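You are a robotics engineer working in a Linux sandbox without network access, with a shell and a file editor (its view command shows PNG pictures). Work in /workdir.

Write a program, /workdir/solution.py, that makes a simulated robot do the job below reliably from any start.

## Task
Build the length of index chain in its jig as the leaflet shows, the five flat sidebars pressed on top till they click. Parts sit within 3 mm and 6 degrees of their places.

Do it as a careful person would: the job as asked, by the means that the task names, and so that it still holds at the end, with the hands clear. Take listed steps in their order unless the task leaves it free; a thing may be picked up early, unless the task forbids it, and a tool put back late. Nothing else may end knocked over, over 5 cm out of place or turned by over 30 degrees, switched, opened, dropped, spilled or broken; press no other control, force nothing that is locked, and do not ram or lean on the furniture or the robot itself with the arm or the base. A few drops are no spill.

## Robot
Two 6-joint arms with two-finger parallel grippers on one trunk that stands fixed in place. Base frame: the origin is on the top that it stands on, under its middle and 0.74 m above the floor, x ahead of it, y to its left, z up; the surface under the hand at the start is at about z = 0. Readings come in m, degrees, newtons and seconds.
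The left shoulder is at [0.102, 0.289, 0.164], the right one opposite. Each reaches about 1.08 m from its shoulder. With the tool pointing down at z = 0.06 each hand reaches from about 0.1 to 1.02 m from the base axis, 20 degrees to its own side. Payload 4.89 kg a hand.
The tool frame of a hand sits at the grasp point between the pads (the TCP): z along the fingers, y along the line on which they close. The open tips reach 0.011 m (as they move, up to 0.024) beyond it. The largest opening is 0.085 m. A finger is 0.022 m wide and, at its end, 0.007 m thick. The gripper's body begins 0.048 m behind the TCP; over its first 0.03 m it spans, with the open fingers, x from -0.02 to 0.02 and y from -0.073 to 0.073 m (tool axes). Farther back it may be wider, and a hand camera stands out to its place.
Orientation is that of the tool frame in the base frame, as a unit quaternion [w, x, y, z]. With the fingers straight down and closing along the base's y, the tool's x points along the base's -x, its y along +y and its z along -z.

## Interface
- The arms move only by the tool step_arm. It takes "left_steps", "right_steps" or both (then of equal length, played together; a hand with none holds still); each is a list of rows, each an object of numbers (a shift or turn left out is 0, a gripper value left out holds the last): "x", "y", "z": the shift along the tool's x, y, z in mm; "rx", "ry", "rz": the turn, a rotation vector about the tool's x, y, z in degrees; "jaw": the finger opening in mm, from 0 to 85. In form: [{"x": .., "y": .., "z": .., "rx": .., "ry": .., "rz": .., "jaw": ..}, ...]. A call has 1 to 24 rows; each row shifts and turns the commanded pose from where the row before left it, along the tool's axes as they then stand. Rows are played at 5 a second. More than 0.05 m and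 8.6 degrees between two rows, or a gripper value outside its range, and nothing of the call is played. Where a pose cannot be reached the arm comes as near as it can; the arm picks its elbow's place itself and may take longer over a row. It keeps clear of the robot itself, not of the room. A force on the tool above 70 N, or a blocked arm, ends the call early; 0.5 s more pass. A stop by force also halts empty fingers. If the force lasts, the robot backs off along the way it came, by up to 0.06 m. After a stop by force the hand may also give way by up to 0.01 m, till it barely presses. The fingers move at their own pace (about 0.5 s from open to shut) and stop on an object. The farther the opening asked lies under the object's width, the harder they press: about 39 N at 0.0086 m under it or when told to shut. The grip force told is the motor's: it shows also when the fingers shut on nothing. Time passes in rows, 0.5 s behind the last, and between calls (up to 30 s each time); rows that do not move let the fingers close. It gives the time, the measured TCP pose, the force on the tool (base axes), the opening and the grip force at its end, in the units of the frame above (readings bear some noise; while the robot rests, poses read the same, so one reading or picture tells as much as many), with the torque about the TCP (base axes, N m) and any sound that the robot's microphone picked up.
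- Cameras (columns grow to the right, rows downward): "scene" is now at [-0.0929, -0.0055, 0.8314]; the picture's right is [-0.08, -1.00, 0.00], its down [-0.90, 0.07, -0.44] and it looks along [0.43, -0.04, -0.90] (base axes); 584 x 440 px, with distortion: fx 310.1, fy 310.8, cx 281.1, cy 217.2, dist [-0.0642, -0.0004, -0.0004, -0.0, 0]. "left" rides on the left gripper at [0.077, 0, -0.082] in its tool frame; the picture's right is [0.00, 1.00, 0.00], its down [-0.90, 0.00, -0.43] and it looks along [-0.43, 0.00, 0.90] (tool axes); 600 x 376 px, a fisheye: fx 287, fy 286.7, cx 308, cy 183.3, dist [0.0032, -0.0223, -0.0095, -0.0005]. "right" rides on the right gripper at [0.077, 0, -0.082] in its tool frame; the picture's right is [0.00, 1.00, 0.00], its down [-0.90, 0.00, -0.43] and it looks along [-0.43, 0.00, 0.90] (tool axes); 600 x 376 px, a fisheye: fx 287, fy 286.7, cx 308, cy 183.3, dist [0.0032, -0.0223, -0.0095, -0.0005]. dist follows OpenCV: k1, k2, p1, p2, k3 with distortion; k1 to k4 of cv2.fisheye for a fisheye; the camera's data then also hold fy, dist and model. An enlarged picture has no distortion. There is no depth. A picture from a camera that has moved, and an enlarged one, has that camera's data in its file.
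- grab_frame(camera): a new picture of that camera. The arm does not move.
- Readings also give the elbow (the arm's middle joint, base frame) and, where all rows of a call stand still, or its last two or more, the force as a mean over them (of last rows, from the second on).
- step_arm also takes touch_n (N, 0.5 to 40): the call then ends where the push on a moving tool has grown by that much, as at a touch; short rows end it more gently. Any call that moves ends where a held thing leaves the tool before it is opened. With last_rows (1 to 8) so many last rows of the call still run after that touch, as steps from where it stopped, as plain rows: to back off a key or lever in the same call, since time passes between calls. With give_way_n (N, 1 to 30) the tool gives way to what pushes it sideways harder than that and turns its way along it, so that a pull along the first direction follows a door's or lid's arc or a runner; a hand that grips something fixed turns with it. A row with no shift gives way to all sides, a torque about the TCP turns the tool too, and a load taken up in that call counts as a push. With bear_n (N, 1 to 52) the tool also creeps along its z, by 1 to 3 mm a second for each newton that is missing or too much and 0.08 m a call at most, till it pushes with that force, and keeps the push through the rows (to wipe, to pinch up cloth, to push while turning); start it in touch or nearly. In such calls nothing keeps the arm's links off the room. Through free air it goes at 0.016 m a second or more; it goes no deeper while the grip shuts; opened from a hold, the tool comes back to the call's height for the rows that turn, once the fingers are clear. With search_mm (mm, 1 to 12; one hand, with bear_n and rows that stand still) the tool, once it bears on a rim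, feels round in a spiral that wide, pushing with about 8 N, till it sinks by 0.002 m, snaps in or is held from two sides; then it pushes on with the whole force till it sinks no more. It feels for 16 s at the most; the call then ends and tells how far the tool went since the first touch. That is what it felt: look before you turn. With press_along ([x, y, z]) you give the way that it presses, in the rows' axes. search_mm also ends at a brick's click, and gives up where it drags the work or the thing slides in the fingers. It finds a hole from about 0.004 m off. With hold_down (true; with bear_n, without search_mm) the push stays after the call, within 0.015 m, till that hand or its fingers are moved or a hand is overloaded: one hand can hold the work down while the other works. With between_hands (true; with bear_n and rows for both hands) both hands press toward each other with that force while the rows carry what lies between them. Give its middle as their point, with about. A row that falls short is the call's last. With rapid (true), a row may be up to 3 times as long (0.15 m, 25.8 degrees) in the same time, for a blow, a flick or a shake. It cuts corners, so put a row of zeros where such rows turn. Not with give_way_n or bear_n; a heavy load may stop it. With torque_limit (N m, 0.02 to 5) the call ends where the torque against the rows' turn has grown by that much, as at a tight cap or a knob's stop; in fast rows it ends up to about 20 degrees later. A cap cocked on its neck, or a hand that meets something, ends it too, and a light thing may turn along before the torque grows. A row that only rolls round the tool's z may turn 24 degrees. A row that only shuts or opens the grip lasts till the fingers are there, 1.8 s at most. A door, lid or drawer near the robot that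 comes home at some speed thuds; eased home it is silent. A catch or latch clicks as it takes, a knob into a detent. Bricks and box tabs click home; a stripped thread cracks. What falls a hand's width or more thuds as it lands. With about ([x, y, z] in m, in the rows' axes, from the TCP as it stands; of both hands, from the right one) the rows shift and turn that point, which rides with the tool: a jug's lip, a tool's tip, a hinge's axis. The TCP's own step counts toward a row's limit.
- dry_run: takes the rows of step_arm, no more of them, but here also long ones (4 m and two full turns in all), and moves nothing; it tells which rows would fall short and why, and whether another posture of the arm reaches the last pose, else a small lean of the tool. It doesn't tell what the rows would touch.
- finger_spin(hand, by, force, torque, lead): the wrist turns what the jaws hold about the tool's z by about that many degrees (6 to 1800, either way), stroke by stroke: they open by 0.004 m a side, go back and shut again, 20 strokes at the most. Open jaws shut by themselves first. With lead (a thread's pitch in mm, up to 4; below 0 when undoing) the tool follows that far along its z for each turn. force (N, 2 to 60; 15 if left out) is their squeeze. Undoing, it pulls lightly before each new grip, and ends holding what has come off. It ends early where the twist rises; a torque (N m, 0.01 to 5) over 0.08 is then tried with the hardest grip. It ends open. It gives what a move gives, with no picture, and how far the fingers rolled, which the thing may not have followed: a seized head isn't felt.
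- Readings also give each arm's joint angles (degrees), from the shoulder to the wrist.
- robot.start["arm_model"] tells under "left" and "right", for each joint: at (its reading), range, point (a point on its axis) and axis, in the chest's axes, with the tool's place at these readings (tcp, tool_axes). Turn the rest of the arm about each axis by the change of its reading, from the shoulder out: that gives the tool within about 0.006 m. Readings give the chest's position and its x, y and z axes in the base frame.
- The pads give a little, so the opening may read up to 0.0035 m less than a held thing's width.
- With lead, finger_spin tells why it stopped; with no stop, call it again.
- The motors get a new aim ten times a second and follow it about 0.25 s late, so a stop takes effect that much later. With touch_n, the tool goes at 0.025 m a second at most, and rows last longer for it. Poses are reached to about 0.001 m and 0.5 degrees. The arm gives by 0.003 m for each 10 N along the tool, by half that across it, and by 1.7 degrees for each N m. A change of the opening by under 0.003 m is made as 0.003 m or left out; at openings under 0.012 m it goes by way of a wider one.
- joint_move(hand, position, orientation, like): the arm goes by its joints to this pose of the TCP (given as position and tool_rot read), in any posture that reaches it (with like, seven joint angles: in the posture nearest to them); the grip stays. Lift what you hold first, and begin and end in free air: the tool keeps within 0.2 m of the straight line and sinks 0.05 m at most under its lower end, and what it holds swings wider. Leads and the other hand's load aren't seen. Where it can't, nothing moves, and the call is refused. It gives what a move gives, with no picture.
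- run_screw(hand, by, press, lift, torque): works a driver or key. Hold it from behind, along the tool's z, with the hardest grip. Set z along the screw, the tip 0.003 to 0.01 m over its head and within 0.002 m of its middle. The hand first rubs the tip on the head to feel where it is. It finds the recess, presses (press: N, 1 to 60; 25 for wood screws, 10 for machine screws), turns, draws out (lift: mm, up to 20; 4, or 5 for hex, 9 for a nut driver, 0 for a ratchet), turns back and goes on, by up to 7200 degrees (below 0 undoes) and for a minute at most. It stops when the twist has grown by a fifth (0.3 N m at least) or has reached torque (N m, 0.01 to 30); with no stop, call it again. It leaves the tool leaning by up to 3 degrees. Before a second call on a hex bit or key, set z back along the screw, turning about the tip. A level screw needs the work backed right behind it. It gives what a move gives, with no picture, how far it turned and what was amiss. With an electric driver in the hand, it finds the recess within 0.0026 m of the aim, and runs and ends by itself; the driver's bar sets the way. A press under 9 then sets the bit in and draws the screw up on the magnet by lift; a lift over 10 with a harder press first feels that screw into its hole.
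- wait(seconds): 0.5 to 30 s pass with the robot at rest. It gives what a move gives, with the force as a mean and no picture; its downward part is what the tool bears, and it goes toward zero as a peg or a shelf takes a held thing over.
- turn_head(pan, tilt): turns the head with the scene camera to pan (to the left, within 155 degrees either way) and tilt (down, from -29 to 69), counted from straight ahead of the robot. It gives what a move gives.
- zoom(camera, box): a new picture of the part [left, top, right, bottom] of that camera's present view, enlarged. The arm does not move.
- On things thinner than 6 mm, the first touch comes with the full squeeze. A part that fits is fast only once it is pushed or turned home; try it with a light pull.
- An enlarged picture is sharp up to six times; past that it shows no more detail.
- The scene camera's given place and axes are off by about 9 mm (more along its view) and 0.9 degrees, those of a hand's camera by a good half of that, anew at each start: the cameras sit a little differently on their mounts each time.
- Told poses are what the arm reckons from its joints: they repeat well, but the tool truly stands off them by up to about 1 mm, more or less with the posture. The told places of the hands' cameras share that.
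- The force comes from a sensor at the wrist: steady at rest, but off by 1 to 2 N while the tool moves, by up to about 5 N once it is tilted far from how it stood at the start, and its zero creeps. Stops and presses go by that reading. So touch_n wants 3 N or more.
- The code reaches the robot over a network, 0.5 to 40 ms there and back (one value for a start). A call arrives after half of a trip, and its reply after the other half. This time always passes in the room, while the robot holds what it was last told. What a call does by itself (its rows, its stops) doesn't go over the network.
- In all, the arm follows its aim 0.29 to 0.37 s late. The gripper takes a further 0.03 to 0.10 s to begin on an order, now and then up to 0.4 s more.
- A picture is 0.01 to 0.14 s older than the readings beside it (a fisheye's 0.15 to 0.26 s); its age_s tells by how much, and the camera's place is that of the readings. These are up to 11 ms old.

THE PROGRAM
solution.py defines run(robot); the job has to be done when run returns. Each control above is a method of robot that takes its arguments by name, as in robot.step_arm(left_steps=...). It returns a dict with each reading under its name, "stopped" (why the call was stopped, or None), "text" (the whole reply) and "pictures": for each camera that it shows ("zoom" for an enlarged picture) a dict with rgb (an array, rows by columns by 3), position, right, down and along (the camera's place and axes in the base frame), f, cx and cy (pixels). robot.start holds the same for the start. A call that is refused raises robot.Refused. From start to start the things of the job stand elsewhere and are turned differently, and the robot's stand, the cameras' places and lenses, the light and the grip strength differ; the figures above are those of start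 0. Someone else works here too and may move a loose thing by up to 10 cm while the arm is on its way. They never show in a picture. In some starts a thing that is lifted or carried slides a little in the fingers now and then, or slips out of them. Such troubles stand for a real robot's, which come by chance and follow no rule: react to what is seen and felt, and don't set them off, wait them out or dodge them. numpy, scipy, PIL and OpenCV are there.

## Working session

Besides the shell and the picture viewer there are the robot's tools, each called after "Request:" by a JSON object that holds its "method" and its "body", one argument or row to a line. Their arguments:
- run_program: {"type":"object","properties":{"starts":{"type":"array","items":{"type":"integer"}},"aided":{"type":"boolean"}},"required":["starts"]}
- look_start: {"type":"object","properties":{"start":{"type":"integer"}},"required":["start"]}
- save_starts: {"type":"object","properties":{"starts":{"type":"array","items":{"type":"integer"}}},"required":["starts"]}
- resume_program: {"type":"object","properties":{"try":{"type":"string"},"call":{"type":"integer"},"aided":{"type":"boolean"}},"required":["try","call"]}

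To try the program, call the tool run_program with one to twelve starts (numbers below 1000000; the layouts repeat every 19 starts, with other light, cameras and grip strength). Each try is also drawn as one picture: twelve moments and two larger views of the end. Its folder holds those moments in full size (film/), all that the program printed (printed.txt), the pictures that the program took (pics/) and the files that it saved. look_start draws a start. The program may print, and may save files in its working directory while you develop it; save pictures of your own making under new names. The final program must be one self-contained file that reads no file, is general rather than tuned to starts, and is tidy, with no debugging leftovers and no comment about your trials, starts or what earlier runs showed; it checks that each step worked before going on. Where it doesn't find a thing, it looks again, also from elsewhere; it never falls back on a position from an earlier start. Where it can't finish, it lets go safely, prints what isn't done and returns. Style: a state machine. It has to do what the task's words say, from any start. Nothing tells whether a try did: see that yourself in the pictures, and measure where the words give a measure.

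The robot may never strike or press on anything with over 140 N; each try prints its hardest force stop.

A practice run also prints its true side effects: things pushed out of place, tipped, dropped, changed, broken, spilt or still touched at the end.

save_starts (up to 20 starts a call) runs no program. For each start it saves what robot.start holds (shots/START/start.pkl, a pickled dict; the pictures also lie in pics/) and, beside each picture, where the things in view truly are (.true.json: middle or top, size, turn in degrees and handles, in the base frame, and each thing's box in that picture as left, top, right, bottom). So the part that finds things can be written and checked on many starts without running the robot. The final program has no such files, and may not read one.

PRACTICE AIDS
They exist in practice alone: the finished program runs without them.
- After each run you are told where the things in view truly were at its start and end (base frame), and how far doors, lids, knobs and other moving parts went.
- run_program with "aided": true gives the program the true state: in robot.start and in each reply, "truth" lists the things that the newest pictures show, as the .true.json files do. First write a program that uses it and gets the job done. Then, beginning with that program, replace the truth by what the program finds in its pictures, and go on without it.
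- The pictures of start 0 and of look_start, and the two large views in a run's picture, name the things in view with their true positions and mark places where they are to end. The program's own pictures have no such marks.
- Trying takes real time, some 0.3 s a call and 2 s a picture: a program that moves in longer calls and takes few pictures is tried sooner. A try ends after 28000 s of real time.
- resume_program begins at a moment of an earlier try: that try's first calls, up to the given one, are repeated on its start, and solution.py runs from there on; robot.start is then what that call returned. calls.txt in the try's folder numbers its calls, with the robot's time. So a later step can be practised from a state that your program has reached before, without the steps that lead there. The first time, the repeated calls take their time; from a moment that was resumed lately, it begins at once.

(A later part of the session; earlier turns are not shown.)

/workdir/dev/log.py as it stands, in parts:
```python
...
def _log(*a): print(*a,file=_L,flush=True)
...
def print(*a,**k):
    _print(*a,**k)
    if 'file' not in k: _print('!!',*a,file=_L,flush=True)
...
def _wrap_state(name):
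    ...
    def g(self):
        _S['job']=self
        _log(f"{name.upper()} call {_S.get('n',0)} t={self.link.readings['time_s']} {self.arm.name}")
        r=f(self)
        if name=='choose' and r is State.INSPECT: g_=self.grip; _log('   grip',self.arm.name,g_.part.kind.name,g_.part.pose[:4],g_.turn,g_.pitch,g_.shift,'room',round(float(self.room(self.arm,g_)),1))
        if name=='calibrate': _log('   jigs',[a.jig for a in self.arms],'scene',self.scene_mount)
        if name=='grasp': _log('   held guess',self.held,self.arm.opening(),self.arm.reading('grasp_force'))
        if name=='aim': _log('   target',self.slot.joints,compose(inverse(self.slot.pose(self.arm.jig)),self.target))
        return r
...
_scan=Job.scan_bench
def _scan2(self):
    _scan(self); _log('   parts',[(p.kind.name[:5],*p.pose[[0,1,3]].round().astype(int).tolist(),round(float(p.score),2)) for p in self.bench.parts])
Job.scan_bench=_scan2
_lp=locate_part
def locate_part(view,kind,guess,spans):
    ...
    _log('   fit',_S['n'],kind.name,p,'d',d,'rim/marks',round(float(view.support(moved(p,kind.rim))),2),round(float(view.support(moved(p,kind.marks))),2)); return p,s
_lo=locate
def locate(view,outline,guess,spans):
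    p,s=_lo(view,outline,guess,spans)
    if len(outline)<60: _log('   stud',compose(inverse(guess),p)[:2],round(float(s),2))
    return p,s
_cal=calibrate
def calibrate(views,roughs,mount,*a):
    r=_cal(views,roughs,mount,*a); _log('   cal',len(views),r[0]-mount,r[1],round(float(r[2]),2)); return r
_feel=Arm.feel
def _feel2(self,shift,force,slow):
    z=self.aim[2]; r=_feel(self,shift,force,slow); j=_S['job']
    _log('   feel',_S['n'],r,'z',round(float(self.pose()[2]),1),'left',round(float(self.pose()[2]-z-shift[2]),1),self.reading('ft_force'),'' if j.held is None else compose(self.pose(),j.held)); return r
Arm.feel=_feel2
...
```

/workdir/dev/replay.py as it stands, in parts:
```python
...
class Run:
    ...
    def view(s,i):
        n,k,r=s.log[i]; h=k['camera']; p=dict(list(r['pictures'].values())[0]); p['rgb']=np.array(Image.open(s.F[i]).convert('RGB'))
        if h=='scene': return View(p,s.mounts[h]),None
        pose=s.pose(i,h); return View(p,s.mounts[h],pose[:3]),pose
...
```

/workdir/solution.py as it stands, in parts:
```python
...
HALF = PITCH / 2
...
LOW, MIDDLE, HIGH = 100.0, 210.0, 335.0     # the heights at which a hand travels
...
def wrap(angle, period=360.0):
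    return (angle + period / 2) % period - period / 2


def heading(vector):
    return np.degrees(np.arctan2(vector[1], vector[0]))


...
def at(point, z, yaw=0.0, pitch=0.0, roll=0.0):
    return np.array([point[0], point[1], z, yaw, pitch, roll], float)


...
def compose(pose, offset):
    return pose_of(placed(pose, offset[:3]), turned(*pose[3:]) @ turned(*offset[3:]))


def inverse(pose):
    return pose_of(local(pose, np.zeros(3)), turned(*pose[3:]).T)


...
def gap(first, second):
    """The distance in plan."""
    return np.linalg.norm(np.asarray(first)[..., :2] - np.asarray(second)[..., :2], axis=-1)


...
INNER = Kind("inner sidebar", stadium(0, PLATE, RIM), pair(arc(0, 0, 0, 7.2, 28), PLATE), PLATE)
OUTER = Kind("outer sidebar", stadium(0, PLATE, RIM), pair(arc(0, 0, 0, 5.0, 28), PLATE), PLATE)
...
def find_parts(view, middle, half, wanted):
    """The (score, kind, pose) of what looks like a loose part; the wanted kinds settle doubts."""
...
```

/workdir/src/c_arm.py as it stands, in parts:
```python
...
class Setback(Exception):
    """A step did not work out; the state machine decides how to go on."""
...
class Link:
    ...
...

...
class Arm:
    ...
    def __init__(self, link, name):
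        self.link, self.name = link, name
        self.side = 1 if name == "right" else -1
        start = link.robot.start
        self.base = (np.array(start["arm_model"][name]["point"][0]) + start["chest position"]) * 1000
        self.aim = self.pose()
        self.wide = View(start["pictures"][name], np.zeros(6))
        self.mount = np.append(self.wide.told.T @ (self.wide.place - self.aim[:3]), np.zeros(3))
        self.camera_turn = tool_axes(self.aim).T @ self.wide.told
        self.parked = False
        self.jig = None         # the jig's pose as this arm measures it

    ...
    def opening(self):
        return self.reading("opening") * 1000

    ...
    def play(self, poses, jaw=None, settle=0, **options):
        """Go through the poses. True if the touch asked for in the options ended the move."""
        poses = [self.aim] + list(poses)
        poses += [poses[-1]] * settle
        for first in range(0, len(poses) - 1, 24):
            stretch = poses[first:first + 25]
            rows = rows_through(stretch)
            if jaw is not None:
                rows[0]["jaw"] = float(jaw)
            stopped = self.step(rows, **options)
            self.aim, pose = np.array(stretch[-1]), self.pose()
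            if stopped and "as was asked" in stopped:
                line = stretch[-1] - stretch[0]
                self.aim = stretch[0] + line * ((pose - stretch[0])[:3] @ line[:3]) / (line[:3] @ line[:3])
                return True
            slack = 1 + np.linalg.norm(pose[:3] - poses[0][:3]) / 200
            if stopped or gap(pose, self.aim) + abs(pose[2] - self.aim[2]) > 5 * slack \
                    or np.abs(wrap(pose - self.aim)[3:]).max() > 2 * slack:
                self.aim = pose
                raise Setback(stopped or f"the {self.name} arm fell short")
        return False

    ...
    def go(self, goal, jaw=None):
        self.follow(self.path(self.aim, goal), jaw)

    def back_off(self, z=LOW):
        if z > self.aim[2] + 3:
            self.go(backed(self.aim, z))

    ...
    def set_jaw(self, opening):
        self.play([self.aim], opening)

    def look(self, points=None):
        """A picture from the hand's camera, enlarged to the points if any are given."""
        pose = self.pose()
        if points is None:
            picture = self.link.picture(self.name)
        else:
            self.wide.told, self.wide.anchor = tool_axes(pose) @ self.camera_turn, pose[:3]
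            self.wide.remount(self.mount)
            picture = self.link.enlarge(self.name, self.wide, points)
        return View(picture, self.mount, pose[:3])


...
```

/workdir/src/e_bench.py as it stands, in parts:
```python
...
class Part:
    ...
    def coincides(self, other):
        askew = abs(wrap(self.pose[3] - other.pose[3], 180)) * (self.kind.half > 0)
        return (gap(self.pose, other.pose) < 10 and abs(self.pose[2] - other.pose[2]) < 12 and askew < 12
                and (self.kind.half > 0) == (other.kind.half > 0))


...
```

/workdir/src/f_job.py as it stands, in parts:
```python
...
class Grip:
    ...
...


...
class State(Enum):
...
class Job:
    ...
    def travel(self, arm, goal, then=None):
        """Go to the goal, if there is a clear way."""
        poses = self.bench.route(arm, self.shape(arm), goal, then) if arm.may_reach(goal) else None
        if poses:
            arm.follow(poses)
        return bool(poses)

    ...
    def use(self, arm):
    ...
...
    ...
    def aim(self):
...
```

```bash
                same[0].pose = at(part.pose, z, yaw + wrap(part.pose[3] - yaw, 180))
                same[0].score = max(same[0].score, part.score)
            elif part.score > 0.7 or not known:
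                self.loose = [other for other in self.loose if other not in known] + [part]
            if part.pose[2] == RAIL:
                self.rests = [rest for rest in self.rests if gap(rest.pose, part.pose) > 30]
                self.rests.append(Solid(raised(part.pose, 0), (44, 30), RAIL))

    def clearance(self, balls, target=None):
        """The room between balls (the last two axes) and everything but the target and what it lies on."""
        solids = self.posts + self.furniture
        solids += [solid for part in self.built + self.loose if part is not target for solid in part.solids()]
        if target is None or target.pose[2] < 4:
            solids += self.jig + self.rests
        middles, radii = balls[..., :3], balls[..., 3]
        above_table = np.where(radii > 20, middles[..., 2], np.inf)
        return (np.min([solid.distance(middles) for solid in solids] + [above_table], 0) - radii).min(-1)

'''+s[b:]
s=s.replace('''            halfway = [at((here + there) / 2, (here[2] + there[2]) / 2, *there[3:]) for here, there in zip(poses, poses[1:])]
''','''            halfway = [np.append((here + there)[:3] / 2, there[3:]) for here, there in zip(poses, poses[1:])]
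''')
open(p,'w').write(s)
E
cat > src/f_job.py <<'E'


# ---------------------------------------------------------------- the job

@dataclass(eq=False)
class Slot:
    """A place in the chain: the joints that a part goes on, and the height at which it seats."""
    kind: Kind
    joints: tuple
    seat: float

    def pose(self, jig, turn=0):
        return compose(jig, at(JOINTS[list(self.joints)].mean(0), self.seat, turn))

    def stud(self, joint):
        """The outline and the height of the top over which the part goes at a joint."""
        if 0 < joint < 5:
            return PIN_TOP, NEST + PIN
        return (PIN_TOP, POST) if self.kind is BUSHED else (BUSH_TOP, NEST + PLATE + BUSH)


def leaflet_steps():
    inner_links, outer_links = ((0, 1), (4, 5), (2, 3)), ((1, 2), (3, 4))
    return ([Slot(PIN_LINK, outer_links[1], NEST)]
            + [Slot(BUSHED, joints, NEST + PLATE) for joints in inner_links]
            + [Slot(ROLLER, (joint,), NEST + 2 * PLATE) for joint in range(6)]
            + [Slot(INNER, joints, NEST + BUSH) for joints in inner_links]
            + [Slot(OUTER, joints, NEST + BUSH + PLATE) for joints in outer_links])


@dataclass(eq=False)
class Grip:
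    """A way to take a part: the hand's turn from it, its lean, and its shift along it."""
    part: Part
    turn: float
    pitch: float = 0.0
    shift: float = 0.0
    drag: bool = False      # the shut fingers bear on top of the part, to slide it into the open

    @property
    def jaw(self):
        return 0 if self.drag else 2 * self.part.kind.radius + 12

    @property
    def handy(self):
        """Whether the part can go straight into the chain from this grip."""
        level = np.abs(self.part.pose[4:]).max() < 5 and not self.part.kind.upright
        return level and abs(self.pitch) <= 15 and not self.shift

    @property
    def corner(self):
        """How far the lean drops a corner of the finger tips."""
        return 11 * abs(np.sin(np.radians(self.pitch)))

    @property
    def yaw(self):
        return self.turn + (self.part.pose[3] if self.part.kind.half else 0)

    def foot(self):
        """The point of the part's underside between the fingers, at the height of its lower edge."""
        kind, pose = self.part.kind, self.part.pose
        edges = placed(pose, [(self.shift * unit(self.turn)[0], y * kind.width / 2, 0) for y in (-1, 1)])
        return at(edges.mean(0), edges[:, 2].min(), self.yaw, self.pitch)

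    def pose(self):
        kind, pose = self.part.kind, self.part.pose
        if self.drag:
            top = placed(pose, (0, 0, PLATE if kind.half else kind.height))
            return at(top, top[2] + tip_reach(12), self.yaw)
        tips = raised(self.foot(), max(self.foot()[2] + kind.hold, 1 + self.corner))
        return compose(tips, at((0, 0), tip_reach(self.jaw)))

    def above(self, rise=77):
        return backed(self.pose(), self.pose()[2] + rise)


# The (lean, shift, drag) of grips, from the plain one to those for parts in awkward places.
GRIP_STYLES = ([(0, 0, False)],
               [(pitch, 0, False) for pitch in (8, -8, 15, -15)],
               [(0, 0, True)],
               list(itertools.product((0, 15, -15, 25, -25, 35, -35, 45, -45), (22, -22, 0), [False])))
PRESSES = (30, 42, 52)
PATIENCE = 200              # how many states may pass without a part going into the chain


class State(Enum):
    SURVEY = auto()         # park the arms, find the jig
    CALIBRATE = auto()      # measure the cameras against the jig, find the parts
    CHOOSE = auto()         # take the next step, pick a part and go above it
    SEARCH = auto()         # look again, from elsewhere
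    TRACE = auto()          # look closely where a part went missing
    INSPECT = auto()        # measure the part where it lies
    DRAG = auto()           # slide the part to where the fingers have room
    GRASP = auto()
    CARRY = auto()
    SET_DOWN = auto()       # put the part on the bench, to take it afresh
    AIM = auto()            # measure the part in the fingers and the studs that it goes on
    INSERT = auto()
    VERIFY = auto()
    PRESS = auto()
    RECOVER = auto()
    RETIRE = auto()         # let go, take the hands away
    END = auto()


class Job:
    def __init__(self, robot):
        self.link = Link(robot)
        self.arms = [Arm(self.link, name) for name in ("right", "left")]
        self.arm = self.arms[0]
        self.bench = Bench()
        self.todo = leaflet_steps()
        self.jig_sighting = self.scene_mount = None
        self.lookouts = self.new_lookouts()
        self.clues = []         # places where a missing part may be
        self.grip = self.slot = None
        self.held = None        # the held part's pose in the frame of the hand
        self.target = None      # the pose at which it is to seat
        self.attempts = 0       # at seating the held part
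        self.patience = PATIENCE

    def run(self):
        state = State.SURVEY
        while state is not State.END:
            self.patience -= 1
            state = state if self.patience > 0 else State.RETIRE
            try:
                state = getattr(self, state.name.lower())()
            except (Setback, ValueError) as setback:
                print(f"{state.name}: {setback}")
                self.patience -= 4
                state = State.END if state is State.RETIRE else State.RECOVER
        for slot in self.todo:
            print(f"Not done: the {slot.kind.name} on joints {slot.joints}")
        if not self.todo:
            print("The chain is built.")

    # ------------------------------------------------------------ the step in hand

    @property
    def wanted(self):
        return self.todo[0].kind

    def open_slots(self, arm=None):
        """The empty places for the wanted kind; of them, those that the arm can work at."""
        return [slot for slot in self.todo
                if slot.kind is self.wanted and (arm is None or arm.at_ease(slot.pose(arm.jig)))]

    def candidates(self):
        return [part for part in self.bench.loose if self.wanted in (part.kind, part.kind.upright)]

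    def tick_off(self):
        self.todo.remove(self.slot)
        self.bench.built.append(Part(self.slot.kind, self.target))
        self.lookouts, self.patience = self.new_lookouts(), PATIENCE
        return State.CHOOSE

    # ------------------------------------------------------------ getting about

    def shape(self, arm):
        shape = hand_shape(arm.opening())
        if self.held is not None and arm is self.arm:
            shape = np.vstack([shape, self.grip.part.balls(self.held)])
        return shape

    def travel(self, arm, goal, then=None):
        """Go to the goal, if there is a clear way."""
        poses = self.bench.route(arm, self.shape(arm), goal, then) if arm.may_reach(goal) else None
        if poses:
            arm.follow(poses)
        return bool(poses)

    def park(self, arm):
        """Swing an arm up and behind, out of the other arm's way and the scene camera's view."""
        if not arm.parked and self.travel(arm, arm.around(420, 0, HIGH + 40)):
            arm.follow(arm.path(arm.aim, arm.around(500, -152, 600), curved=True))
            arm.parked = True
        return arm.parked

    def park_all(self):
        for arm in self.arms * 2:
            self.park(arm)

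    def use(self, arm):
        for other in self.arms:
            if other is not arm and not self.park(other):
                raise Setback(f"the {other.name} arm finds no way to its parking place")
        self.arm = arm
        if arm.parked:
            arm.parked = False
            arm.follow(arm.path(arm.aim, arm.around(420, 0, HIGH + 40), curved=True))

    def fit_arms(self):
        """The arms whose cameras are measured, the one in use first."""
        return sorted((arm for arm in self.arms if arm.jig is not None), key=lambda arm: arm is not self.arm)

    # ------------------------------------------------------------ looking

    def note(self, view, middle, half, clues=False):
        """Take in the loose parts that a view shows and, if asked, other patches of the wanted colour."""
        bench = self.bench
        bench.note(find_parts(view, middle, half, {slot.kind for slot in self.todo}))
        for spot in find_traces(view, middle, half, self.wanted) if clues else ():
            known = [part.pose for part in bench.built + bench.loose] + self.clues
            if bench.is_open(spot) and gap(known, spot).min() > 28:
                self.clues.append(spot)

    def scan_bench(self, clues=False):
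        """Find everything afresh with the scene camera."""
        self.park_all()
        wide = View(self.link.picture("scene"), self.scene_mount)
        self.bench.set_furniture(wide)
        self.bench.loose = []
        for middle in itertools.product((100, 480), (480, 20, -440)):
            picture = self.link.enlarge("scene", wide, box(at(middle, 0), 250, 290, 0))
            self.note(View(picture, self.scene_mount), middle, 288, clues)

    def look_over(self, spot):
        """Bring a hand's camera to bear on a spot. False if neither gets there."""
        for (back, z), arm in itertools.product(((0, MIDDLE + 30), (150, HIGH)), self.fit_arms()):
            poses = [at(spot[:2] - back * unit(yaw), z, yaw) for yaw in range(0, 360, 45)]
            for pose in sorted(filter(arm.may_reach, poses), key=lambda pose: abs(arm.twist(pose))):
                self.use(arm)
                if self.travel(arm, pose):
                    arm.set_jaw(85)
                    return True
        return False

    @staticmethod
    def new_lookouts():
        """Where to look for a missing part; None stands for the scene camera."""
        spots = [np.array(spot, float) for spot in itertools.product((40, 420, -100), (0, 260, -260, 600, -600))]
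        return ([None] + spots) * 2

    def calibrate_hand(self, arm, jig):
        self.use(arm)
        arm.set_jaw(85)
        if not any(self.travel(arm, at(jig, MIDDLE + 30, yaw)) for yaw in (0, 45, -45, 90, -90)):
            return
        seen = find_jig(arm.look())
        jig = jig if seen is None else seen
        views = []
        for x, turn in ((-35, 0), (110, 0), (60, 90), (-20, 180), (60, 270)):
            if len(views) < 4 and self.travel(arm, compose(jig, at((x, 0), 115, turn))):
                views.append(arm.look(box(compose(jig, at((x - 25 * unit(turn)[0], 0), 0)), 90, 45, 20)))
        if len(views) >= 3:
            mount, jig, support = calibrate(views, jig, arm.mount, 6, jig, 20)
            if support > 0.7:
                arm.mount, arm.jig = mount, jig

    def measure_loose(self, part):
        """Find the part's exact pose, and its kind. False if it isn't there."""
        guess = part.pose if part.kind.half else compose(part.pose, at((0, 0), 0, self.arm.aim[3] - part.pose[3]))
        view = self.arm.look(box_round(part.kind, guess, 25 if part.kind.upright else 14))
        spans = np.array((4, 4, 4.5, 4, 6, 9) if part.strayed else (9, 9, 0.7, 6, 0, 0), float)
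        spans[3] *= part.kind.half > 0
        for kind in (part.kind, *(() if part.strayed else LOOKALIKES[part.kind])):
            pose, support = locate(view, kind.outline, guess, spans)
            if support > 0.5 and (part.strayed or view.support(moved(pose, kind.marks)) > 0.5):
                part.kind, part.pose, part.score = kind, pose, 1.0
                return True
        return False

    def measure_held(self, points=()):
        """Find the part in the fingers, in a picture that also shows the points."""
        arm, kind = self.arm, self.grip.part.kind
        view = arm.look([*box_round(kind, compose(arm.pose(), self.held), 10), *points])
        inside = view.within(arm.pose())
        outline = silhouette(kind.outline, local(self.held, inside.place)) if kind in DARK else kind.outline
        for spans in ((6, 0.5, 3, 0.5, 6, 0.5), (22, 0.5, 12, 0.5, 24, 0.5)):
            held, support = locate(inside, outline, self.held, spans)
            if support > 0.5:
                self.held = held
                return view
        return None

    def check_seat(self, tolerance):
        """Make sure that the part lies square in its place, at most so far above its seat."""
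        kind = self.slot.kind
        view = self.arm.look(box_round(kind, self.target, 14))
        outline = kind.rim if kind is BUSHED else kind.outline      # the pins hide the bushes
        pose, support = locate(view, outline, self.target + at((0, 0), 1), (3, 3, 4.5, 2 * (kind.half > 0), 3, 1))
        error = compose(inverse(self.target), pose)
        if support < 0.5:
            self.clues.append(self.target)
            raise Setback(f"the {kind.name} is not to be seen in its seat")
        if error[2] > tolerance or gap(error, (0, 0)) > 3 or np.abs(error[3:]).max() > 4:
            self.bench.loose.append(Part(kind, pose, strayed=True))
            raise Setback(f"the {kind.name} is not home in its seat")

    # ------------------------------------------------------------ gripping

    def room(self, arm, grip, shifts=np.zeros(3)):
        """The room that the hand has in a grip, or would have with the part so shifted."""
        balls = np.vstack([arm.balls(grip.above(rise), hand_shape(grip.jaw)) for rise in (0, 15, 40)])
        return self.bench.clearance(balls + np.insert(shifts, 3, 0, -1)[..., None, :], grip.part)

    def grips(self, arm, part, styles):
        """The grips in these styles that the arm has room for, each with its cost."""
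        turns = range(0, 360, 180 if part.kind.half else 20)
        cramped = part.failures >= 2 or all(self.room(arm, Grip(part, turn)) < 2 for turn in turns)
        for (pitch, shift, drag), turn in itertools.product(styles, turns):
            grip = Grip(part, turn, pitch, shift, drag)
            if (shift and part.kind.half < HALF) or (drag and not cramped) or (part.failures == 2 and not drag):
                continue
            room = self.room(arm, grip) if arm.may_reach(grip.pose()) else -1
            if room > 0:
                strain = abs(pitch) + abs(shift) / 4 + abs(arm.twist(grip.pose())) / 30 + gap(part.pose, arm.aim) / 200
                yield strain - min(room, 10) + 30 * (1 - part.score + part.failures - part.strayed), grip

    def hand_for(self, pose):
        """The pose of the hand that puts the held part at a pose."""
        return compose(pose, inverse(self.held))

    def let_go(self):
        self.arm.set_jaw(self.grip.part.kind.width + 12)
        self.held = None
        self.arm.back_off()

    # ------------------------------------------------------------ states

    def survey(self):
        for arm in self.arms:
            if not self.bench.furniture:
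                arm.back_off(HIGH)
        self.park_all()
        for pan, tilt in ((0, 66), (-15, 58), (15, 58)):
            self.link.call("turn_head", pan=pan, tilt=tilt)
            wide = View(self.link.picture("scene"), np.zeros(6))
            jig = find_jig(wide)
            if jig is not None:
                self.bench.set_jig(jig)
                self.bench.set_furniture(wide)
                self.jig_sighting = View(self.link.enlarge("scene", wide, box(jig, 230, 90, 0)), np.zeros(6)), jig
                return State.CALIBRATE
        raise Setback("the jig is not in sight")

    def calibrate(self):
        view, rough = self.jig_sighting
        for arm in self.arms * 2:
            if arm.jig is None:
                self.calibrate_hand(arm, rough)
        if not self.fit_arms():
            raise Setback("neither hand could measure the jig")
        jig = self.fit_arms()[0].jig
        self.bench.set_jig(jig)
        self.scene_mount = calibrate([view], rough, np.zeros(6), 9, jig, 0.01)[0]
        self.scan_bench()
        return State.CHOOSE

    def choose(self):
        if not self.todo:
            return State.RETIRE
        if self.clues and len(self.candidates()) < len(self.open_slots()):
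            return State.TRACE
        self.clues = []
        parts = [part for part in self.candidates() if part.failures < 6]
        arms = sorted(self.fit_arms(), key=lambda arm: not self.open_slots(arm))
        for styles, arm in itertools.product(GRIP_STYLES, arms):
            options = [option for part in parts for option in self.grips(arm, part, styles)]
            for _, grip in sorted(options, key=lambda option: option[0]):
                self.use(arm)
                if self.travel(arm, grip.above(), grip.pose()):
                    self.grip = grip
                    return State.INSPECT
        for part in parts:
            part.failures += 3
        return State.SEARCH

    def search(self):
        if not self.lookouts:
            print(f"No {self.wanted.name} is to be found within reach")
            return State.RETIRE
        spot = self.lookouts.pop(0)
        if spot is None:
            self.scan_bench(clues=True)
        elif self.look_over(spot):
            self.note(self.arm.look(), spot, 288, clues=self.wanted is ROLLER)
        return State.CHOOSE

    def trace(self):
        spot, bench = self.clues.pop(0), self.bench
        if not self.look_over(spot):
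            return State.CHOOSE
        view = self.arm.look(box(at(spot, 0), 105, 105, 30))
        for support, kind, pose in find_strays(view, spot, self.wanted):
            part = Part(kind, pose, strayed=True)
            if support > 0.6 and not any(part.coincides(other) for other in bench.built + bench.loose):
                bench.loose.append(part)
                break
        self.note(self.arm.look(), spot, 288)
        return State.CHOOSE

    def inspect(self):
        arm, grip, part = self.arm, self.grip, self.grip.part
        planned = part.pose
        if abs(arm.opening() - max(grip.jaw, 42)) > 2:
            arm.set_jaw(max(grip.jaw, 42))
        self.note(arm.look(), part.pose, 192)
        if part not in self.bench.loose or gap(part.pose, planned) > 25:
            return State.CHOOSE
        if not self.measure_loose(part):
            self.bench.loose.remove(part)
            self.clues.append(part.pose)
            raise Setback(f"the {part.kind.name} is not where it was seen")
        if part not in self.candidates() or self.room(arm, grip) < -1:
            return State.CHOOSE
        if arm.hindrance(arm.path(arm.aim, grip.above(45)) + [grip.pose()]):
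            part.failures += 1
            return State.CHOOSE
        return State.DRAG if grip.drag else State.GRASP

    def drag(self):
        arm, grip, part = self.arm, self.grip, self.grip.part
        part.failures += 1
        shifts = np.array([(*(length * unit(angle)), 0)
                           for length in (12, 20, 30, 45, 65, 90) for angle in range(0, 360, 15)])
        room = np.max([self.room(arm, Grip(part, turn), shifts) for turn in (0, 180)], 0)
        swept = np.pad(shifts, ((0, 0), (0, 1)))[:, None] * np.linspace(0, 1, 7)[:, None, None, None]
        passing = self.bench.clearance(part.balls(part.pose) + swept, part)
        snag = np.minimum(passing[0], 5) - passing.min(0)
        costs = np.linalg.norm(shifts, axis=1) / 10 - np.minimum(room, 12) + 5 * np.maximum(snag, 0)
        arm.set_jaw(0)
        arm.home_in(grip.above(45), 0.6)
        ends = (grip.pose() + np.pad(shift, (0, 3)) for shift in shifts[np.argsort(costs)[:12]])
        end = next((end for end in ends if not arm.hindrance([grip.pose(), end])), None)
        if end is None:
            raise Setback(f"there is no way to slide the {part.kind.name} clear")
        if not arm.feel(np.array([0, 0, -50.0]), 4, slow=14):
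            raise Setback(f"the fingers did not meet the {part.kind.name}")
        start = arm.aim
        shift = at(end - grip.pose(), 0)
        way = [start + share * shift for share in np.linspace(0, 1, int(gap(shift, (0, 0)) / 4.5) + 2)]
        arm.bear(7, [{}, {}] + rows_through(way))
        part.pose = part.pose + at(arm.aim - start, 0)
        arm.go(grip.above())
        return State.CHOOSE

    def grasp(self):
        arm, grip, part = self.arm, self.grip, self.grip.part
        kind, goal = part.kind, grip.pose()
        part.failures += 1
        arm.home_in(grip.above(45), 0.6)
        beyond = 5 if part.pose[2] + kind.hold < 0 else 0       # down to the table, to get all of a plate's edge
        if arm.feel((grip.above(-beyond) - backed(goal, arm.aim[2]))[:3], 4, slow=10):
            tips = placed(arm.pose(), (0, 0, -tip_reach(grip.jaw)))[2] - grip.corner
            if tips > grip.foot()[2] + kind.hold + 6:
                raise Setback(f"a finger came down on something beside the {kind.name}")
            arm.play([arm.aim + at((0, 0), 1.4)])
        arm.set_jaw(0)
        if not arm.holds(kind):
            raise Setback(f"the fingers shut to {arm.opening():.0f} mm, not on the {kind.name}")
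        along, _, down = local(arm.pose(), part.pose[:3])
        up = turned(*arm.pose()[3:]).T @ turned(*part.pose[3:])[:, 2]
        self.held = compose(at((along, 0), down, 0, heading(up[::-2])), at((0, 0), 0, grip.turn if kind.upright else 0))
        self.attempts = 0
        self.bench.loose.remove(part)
        arm.go(grip.above())
        return State.CARRY if grip.handy else State.SET_DOWN

    def carry(self):
        arm = self.arm
        for slot in self.open_slots(arm):
            seats = sorted((slot.pose(arm.jig, turn) for turn in (0, 180)), key=lambda seat: abs(arm.twist(seat)))
            for seat, side in itertools.product(seats, (52, -52)):
                offset = side * unit(arm.jig[3] + 90) + slot.kind.half * unit(seat[3])
                beside = at(seat[:2] + offset, NEST + PIN + 20, seat[3])
                if self.travel(arm, self.hand_for(beside), self.hand_for(seat)):
                    self.slot, self.target = slot, seat
                    return State.AIM
        return State.SET_DOWN

    def set_down(self):
        """Where both arms can reach. A part that has fallen over is let go aslant, so that it drops upright."""
        arm, part = self.arm, self.grip.part
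        fallen = part.kind.upright is not None
        measured = not fallen and self.measure_held()
        spots = [at(spot, 0, yaw) for spot in itertools.product(range(160, 560, 40), range(-320, 321, 40))
                 for yaw in range(0, 360, 45) if all(other.at_ease(spot) for other in self.arms)]
        room = self.bench.clearance(np.array([part.balls(spot) for spot in spots]))
        costs = [gap(spot, arm.jig) + 2 * abs(arm.twist(spot)) - 30 * min(free, 35 + 25 * fallen)
                 for spot, free in zip(spots, room)]
        for index in np.argsort(costs):
            spot = spots[index] + at((0, 0), 0, 0, 0, 45 * fallen)
            goal = self.hand_for(spot)
            if (room[index] > 15 and self.bench.clearance(arm.balls(goal, self.shape(arm))) > 5
                    and self.travel(arm, raised(goal, goal[2] + 70), goal)):
                break
        else:
            raise Setback(f"there is no room to set the {part.kind.name} down")
        arm.feel(np.array([0, 0, -78.0]), 4, slow=22)
        if fallen:
            arm.go(raised(arm.aim, arm.aim[2] + 6))
        self.let_go()
        if measured:
            self.bench.loose.append(Part(part.kind, spot))
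        else:
            self.clues.append(spot)
        return State.CHOOSE

    def aim(self):
        arm, slot = self.arm, self.slot
        studs = box_round(slot.kind, raised(self.target, POST), 0) if slot.kind is not PIN_LINK else ()
        view = self.measure_held(studs)
        if view is None or abs(self.held[4]) > 20 or abs(self.held[0]) > 14:
            print(f"AIM: the {slot.kind.name} does not sit right in the fingers")
            return State.SET_DOWN
        if slot.kind is not PIN_LINK:
            studs = []
            for joint in slot.joints:
                outline, top = slot.stud(joint)
                guess = compose(arm.jig, at(JOINTS[joint], top))
                pose, support = locate(view, outline, guess, (3, 3, 0, 0, 0, 0))
                studs.append(pose[:2] if support > 0.6 else guess[:2])
            yaw = self.target[3] + (wrap(heading(studs[1] - studs[0]) - self.target[3], 180) if slot.kind.half else 0)
            self.target = at(np.mean(studs, 0), slot.seat, yaw)
        return State.INSERT

    def insert(self):
        arm, slot = self.arm, self.slot
        self.attempts += 1
        self.link.sounds.clear()
        entry = NEST + PLATE if slot.kind is PIN_LINK else max(slot.stud(joint)[1] for joint in slot.joints)
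        arm.go(self.hand_for(raised(self.target, NEST + PIN + 12)))
        arm.home_in(self.hand_for(raised(self.target, entry + 3.5)), 0.3)
        arm.feel(np.array([0, 0, slot.seat - 2 - entry - 3.5]), 7, slow=entry)
        short = compose(arm.pose(), self.held)[2] - slot.seat
        if short > 3:
            short = compose(arm.bear(12, search_mm=3), self.held)[2] - slot.seat
        if short > 3:
            raise Setback(f"the {slot.kind.name} stopped {short:.0f} mm above its seat")
        self.let_go()
        return State.VERIFY

    def verify(self):
        if not self.link.clicked():
            self.check_seat(3.0)
        return State.PRESS if self.slot.kind.flat else self.tick_off()

    def press(self):
        arm = self.arm
        arm.set_jaw(0)
        arm.go(raised(self.target, self.slot.seat + PLATE + tip_reach(12) + 10))
        arm.feel(np.array([0, 0, -13.0]), 5, slow=8)
        for force in PRESSES:
            if not self.link.clicked():
                arm.bear(force)
        arm.go(raised(arm.aim, LOW), self.grip.jaw)
        self.check_seat(3.0 if self.link.clicked() else 1.0)
        return self.tick_off()

    def recover(self):
        arm = self.arm
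        if self.scene_mount is None:
            return State.SURVEY
        if self.held is not None and arm.holds(self.grip.part.kind):
            arm.go(raised(arm.aim, max(arm.aim[2], LOW)))
            return State.CARRY if self.grip.handy and self.attempts < 3 else State.SET_DOWN
        if self.held is not None:
            self.clues.append(compose(arm.pose(), self.held))
            self.held = None
        if arm.reading("grasp_force") > 5 and arm.opening() > 1:
            arm.set_jaw(min(arm.opening() + 12, 85))
        arm.back_off(max(LOW, arm.aim[2] + 40 * (arm.aim[2] < LOW - 3)))
        return State.CHOOSE

    def retire(self):
        arm = self.arm
        if self.held is not None:
            try:
                self.set_down()
            except Setback:
                arm.feel(np.array([0, 0, -arm.aim[2]]), 4, slow=0)
                self.let_go()
        arm.back_off()
        if not arm.parked:
            self.travel(arm, arm.around(420, 0, HIGH))
        return State.END


def run(robot):
    Job(robot).run()
E
python3 - <<'E'
p='/workdir/src/c_arm.py'; s=open(p).read()
s=s.replace('''    def picture(self, camera):''','''    def clicked(self):
        return any("snap" in sound or "click" in sound for sound in self.sounds)

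    def picture(self, camera):''')
open(p,'w').write(s)
E
cat tmp/t11.py | head -40
```

```text
exec(open('/workdir/dev/lib.py').read())
M=pickle.load(open('data/mounts.pkl','rb'))
for s in range(19):
    d=load(s); T=truth(d); t0=time.time()
    pic=[p for n,p,_,_ in d['pics'] if n=='scene'][0]
    true=View(pic,M[s]); jt=find_jig(true); wide=View(pic,np.zeros(6)); rough=find_jig(wide)
    tile=[(p,xy) for n,p,xy,_ in d['pics'] if n=='tile']
    jp=max(tile,key=lambda t:View(t[0],M[s]).shows(View(t[0],M[s]).project(moved(jt,JIG_MARKS)[:,:3])).sum())[0]
    v=View(jp,M[s]); jt=adjust(v.best_of(JIG_MARKS,grid(jt,(6,6,0,1,0,0),(1,1,1,.5,1,1)),1.5),(3,3,.01,1,.01,.01),lambda p:[(v,moved(p,JIG_MARKS))],(3,2.5))
    m,_,sup=calibrate([View(jp,np.zeros(6))],[rough],np.zeros(6),9,jt,0.01)
    b=Bench(); b.set_jig(jt); wide.remount(m); b.set_furniture(wide)
    b.note([f for p,xy in tile for f in find_parts(View(p,m),xy,288,KINDS_ALL)])
    errs=[];bad=[]
    for k,q in T:
        c=[p for p in b.parts if gap(p.pose,q)<25]
        if not c: bad.append(('MISS',k.name,q[:2].round().tolist()))
        elif c[0].kind is not k: bad.append(('KIND',k.name,c[0].kind.name))
        else: errs.append(gap(c[0].pose,q))
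    bad+=[('EXTRA',p.kind.name,p.pose[:2].round().tolist(),round(float(p.score),2)) for p in b.parts if min(gap(p.pose,q) for k,q in T)>25]
    print(s,'sup',round(sup,2),'err',round(max(errs),1),bad,round(time.time()-t0,1),flush=True)
```

```bash
cd /workdir && python3 - <<'E'
p='src/f_job.py'; s=open(p).read()
def rep(a,b):
    global s
    assert s.count(a)==1,(s.count(a),a); s=s.replace(a,b)
rep('''                self.use(arm)
                if self.travel(arm, grip.above(), grip.pose()):''','''                self.use(arm)
                arm.open_to(max(grip.jaw, 42))
                if self.travel(arm, grip.above(), grip.pose()):''')
rep('''        if abs(arm.opening() - max(grip.jaw, 42)) > 2:
            arm.set_jaw(max(grip.jaw, 42))
''','')
rep('''                    arm.set_jaw(85)
                    return True''','''                    arm.open_to(85)
                    return True''')
rep('''        self.use(arm)
        arm.set_jaw(85)''','''        self.use(arm)
        arm.open_to(85)''')
rep('''        self.held = compose(at((along, 0), down, 0, heading(up[::-2])), at((0, 0), 0, grip.turn if kind.upright else 0))
''','''        turn = at((0, 0), 0, grip.turn if kind.upright else 0)
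        self.held = compose(at((along, 0), down, 0, heading((up[2], up[0]))), turn)
''')
rep('''        self.check_seat(3.0 if self.link.clicked() else 1.0)
''','''        if not self.link.clicked():
            self.check_seat(1.0)
''')
rep("arm.back_off(max(LOW, arm.aim[2] + 40 * (arm.aim[2] < LOW - 3)))","arm.back_off()")
rep("self.clues.append(compose(arm.pose(), self.held))","self.clues.append(compose(arm.wake, self.held))")
rep("for index in np.argsort(costs):","for index in np.argsort(costs)[:60]:")
open(p,'w').write(s)
p='src/c_arm.py'; s=open(p).read()
rep('''        self.aim = self.pose()
        self.wide''','''        self.aim = self.pose()
        self.wake = self.aim    # where the hand was just before it was last stopped
        self.wide''')
rep('''                self.aim = pose
                raise''','''                reached = np.linalg.norm((stretch - pose)[:, :3], axis=1).argmin()
                self.aim, self.wake = pose, stretch[max(reached - 1, 0)]
                raise''')
rep('''    def look(self''','''    def open_to(self, opening):
        if abs(self.opening() - opening) > 2:
            self.set_jaw(opening)

    def look(self''')
open(p,'w').write(s)
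p='src/e_bench.py'; s=open(p).read()
rep('''        askew = abs(wrap(self.pose[3] - other.pose[3], 180)) * (self.kind.half > 0)
        return (gap(self.pose, other.pose) < 10 and abs(self.pose[2] - other.pose[2]) < 12 and askew < 12
                and (self.kind.half > 0) == (other.kind.half > 0))
''','''        plates = [part.kind.half == HALF for part in (self, other)]
        alike = not any(plates) or (all(plates) and abs(wrap(self.pose[3] - other.pose[3], 180)) < 12)
        return alike and gap(self.pose, other.pose) < 10 and abs(self.pose[2] - other.pose[2]) < 12
''')
open(p,'w').write(s)

p='dev/log.py'; s=open(p).read()
s=s.replace("self.bench.parts","self.bench.loose")
rep("def _scan2(self):\n    _scan(self)","def _scan2(self,*a,**k):\n    _scan(self,*a,**k)")
a=s.index("_lp=locate_part"); b=s.index("_cal=calibrate")
s=s[:a]+'''_lo=locate
def locate(view,outline,guess,spans):
    p,s=_lo(view,outline,guess,spans)
    if _S['state']=='trace': pass
    elif _S['state']=='aim' and spans[2]==0: _log('   stud',compose(inverse(guess),p)[:2],round(float(s),2))
    else: _log('   fit',_S['n'],_S['job'].grip.part.kind.name,p,'d',p-guess,'rim/marks',round(float(s),2),0)
    return p,s
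_fs=find_strays
def find_strays(view,spot,kind):
    t=_time.time(); r=_fs(view,spot,kind)
    _log('   strays',_S['n'],kind.name,spot[:2],round(_time.time()-t),'s',[(round(float(s),2),k.name[:7],p.round().astype(int).tolist()) for s,k,p in r[:4]]); return r
'''+s[b:]
rep("_S['job']=self","_S['job']=self; _S['state']=name")
rep("g_.part.pose[:4],g_.turn,g_.pitch,g_.shift,","g_.part.pose,g_.turn,g_.pitch,g_.shift,g_.drag,")
rep("        if name=='calibrate'","        if name=='search': _log('   clues',[c[:2].round().tolist() for c in self.clues])\n        if name=='drag': _log('   dragged to',self.grip.part.pose)\n        if name=='calibrate'")
open(p,'w').write(s)
E
cat > dev/inject.py <<'E'

# ---- development: let parts drop on purpose, to exercise the recovery
_grasp=Job.grasp
def _grasp2(self):
    r=_grasp(self); arm=self.arm
    if 'rng' not in _S: _S['rng']=np.random.default_rng(int(abs(self.link.robot.start['pictures']['scene']['position'][0])*1e5)); _S['done']=set()
    rng=_S['rng']; n=len(self.todo)
    if n in _S['done'] or r is not State.CARRY: return r
    _S['done'].add(n)
    if rng.random()>_P: return r
    mode=rng.choice(_MODES); kind=self.grip.part.kind
    if mode=='topple' and kind.flat: mode='here'
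    if mode=='here': goal=arm.aim+np.array([*rng.normal(0,12,2),0,rng.normal(0,15),rng.normal(0,12),rng.normal(0,12)])
    elif mode=='jig': goal=at(compose(arm.jig,at((rng.uniform(-150,150),rng.uniform(-55,55)),0)),LOW+8,arm.aim[3]+rng.uniform(-60,60),rng.normal(0,6),rng.normal(0,6))
    else: goal=at(arm.aim,135,arm.aim[3],0,rng.choice([-1,1])*rng.uniform(60,72))
    ok=self.travel(arm,goal)
    _log('   INJECT',mode,ok,kind.name,goal)
    arm.set_jaw(kind.width+14); arm.wake=arm.aim
    arm.go(at(arm.aim,max(arm.aim[2],LOW+20),arm.aim[3]))
    raise Setback('dropped on purpose')
Job.grasp=_grasp2
E
cat > build.sh <<'E'
#!/bin/sh
# usage: build.sh [dev [P MODES]]
cd /workdir
cat src/[a-f]_*.py > solution.py
[ "$1" = dev ] && cat dev/log.py >> solution.py
[ -n "$2" ] && echo "_P,_MODES=$2,'$3'.split(',')" >> solution.py && cat dev/inject.py >> solution.py
python3 -c "import ast;ast.parse(open('solution.py').read())" && wc -l solution.py
E
./build.sh dev 0.5 here,jig,topple; python3 -m pyflakes solution.py 2>&1 | head
sed -i 's/calibrate(\[View(jp,np.zeros(6))\],\[rough\]/calibrate([View(jp,np.zeros(6))],rough/; s/b\.parts/b.loose/g' tmp/t11.py && python3 tmp/t11.py
cat > tmp/u3.py <<'E'
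exec(open('/workdir/dev/replay.py').read())
R=Run('018_start37')
# false positives among the lookout pictures
for i,(n,k,r) in enumerate(R.log):
    if n=='grab_frame' and k['camera']!='scene' and 500<i<800:
        v,pose=R.view(i)
        f=[(round(float(s),2),k.name[:5],p[:2].round().tolist()) for s,k,p in find_parts(v,pose[:2],288,(INNER,OUTER)) if gap(p,(285,-160))>60]
        print(i,pose[:3].round(),f)
E
python3 tmp/u3.py
```

```text
1582 solution.py
python3.13: No module named pyflakes
0 sup 0.95 err 4.3 [] 4.7
1 sup 0.95 err 1.6 [] 4.7
2 sup 0.97 err 2.5 [] 4.7
3 sup 0.97 err 2.1 [] 4.7
4 sup 0.97 err 4.5 [] 4.6
5 sup 0.95 err 2.5 [] 4.7
6 sup 0.94 err 3.4 [] 4.6
7 sup 0.94 err 1.5 [] 4.5
8 sup 0.94 err 1.8 [] 4.7
9 sup 0.96 err 1.8 [] 4.8
10 sup 0.94 err 2.1 [] 4.8
11 sup 0.95 err 2.1 [] 4.9
12 sup 0.96 err 2.5 [] 4.6
13 sup 0.97 err 3.0 [] 4.7
14 sup 0.96 err 3.5 [] 4.7
15 sup 0.94 err 1.8 [] 4.8
16 sup 0.97 err 5.1 [] 4.8
17 sup 0.97 err 4.7 [] 4.7
18 sup 0.98 err 2.1 [('MISS', 'pin link', [44.0, 630.0]), ('MISS', 'roller', [174.0, 636.0])] 4.9
506 [ 39.   1. 240.] [(0.78, 'inner', [269.0, 50.0]), (0.66, 'outer', [-60.0, -199.0]), (0.62, 'outer', [-54.0, -166.0]), (0.6, 'outer', [-88.0, -181.0])]
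517 [-156. -216.  100.] [(0.65, 'outer', [-152.0, -422.0]), (0.6, 'outer', [-50.0, -471.0])]
531 [-110.  260.  335.] []
541 [  40. -260.  240.] [(0.6, 'outer', [-83.0, -431.0])]
546 [190. 600. 334.] [(0.6, 'inner', [-32.0, 512.0])]
549 [-68. 760.  99.] [(0.62, 'outer', [-122.0, 1000.0]), (0.59, 'outer', [-115.0, 975.0]), (0.58, 'outer', [-113.0, 960.0])]
659 [ 190. -601.  335.] []
662 [ -66. -746.  100.] []
758 [420.   1. 239.] [(0.64, 'outer', [489.0, -206.0]), (0.63, 'outer', [456.0, -218.0]), (0.62, 'outer', [469.0, -179.0])]
761 [420. 260. 240.] []
764 [ 420. -260.  239.] [(0.61, 'outer', [591.0, -329.0]), (0.59, 'outer', [471.0, -441.0])]
767 [420. 601. 239.] []
776 [ 420. -601.  241.] []
```

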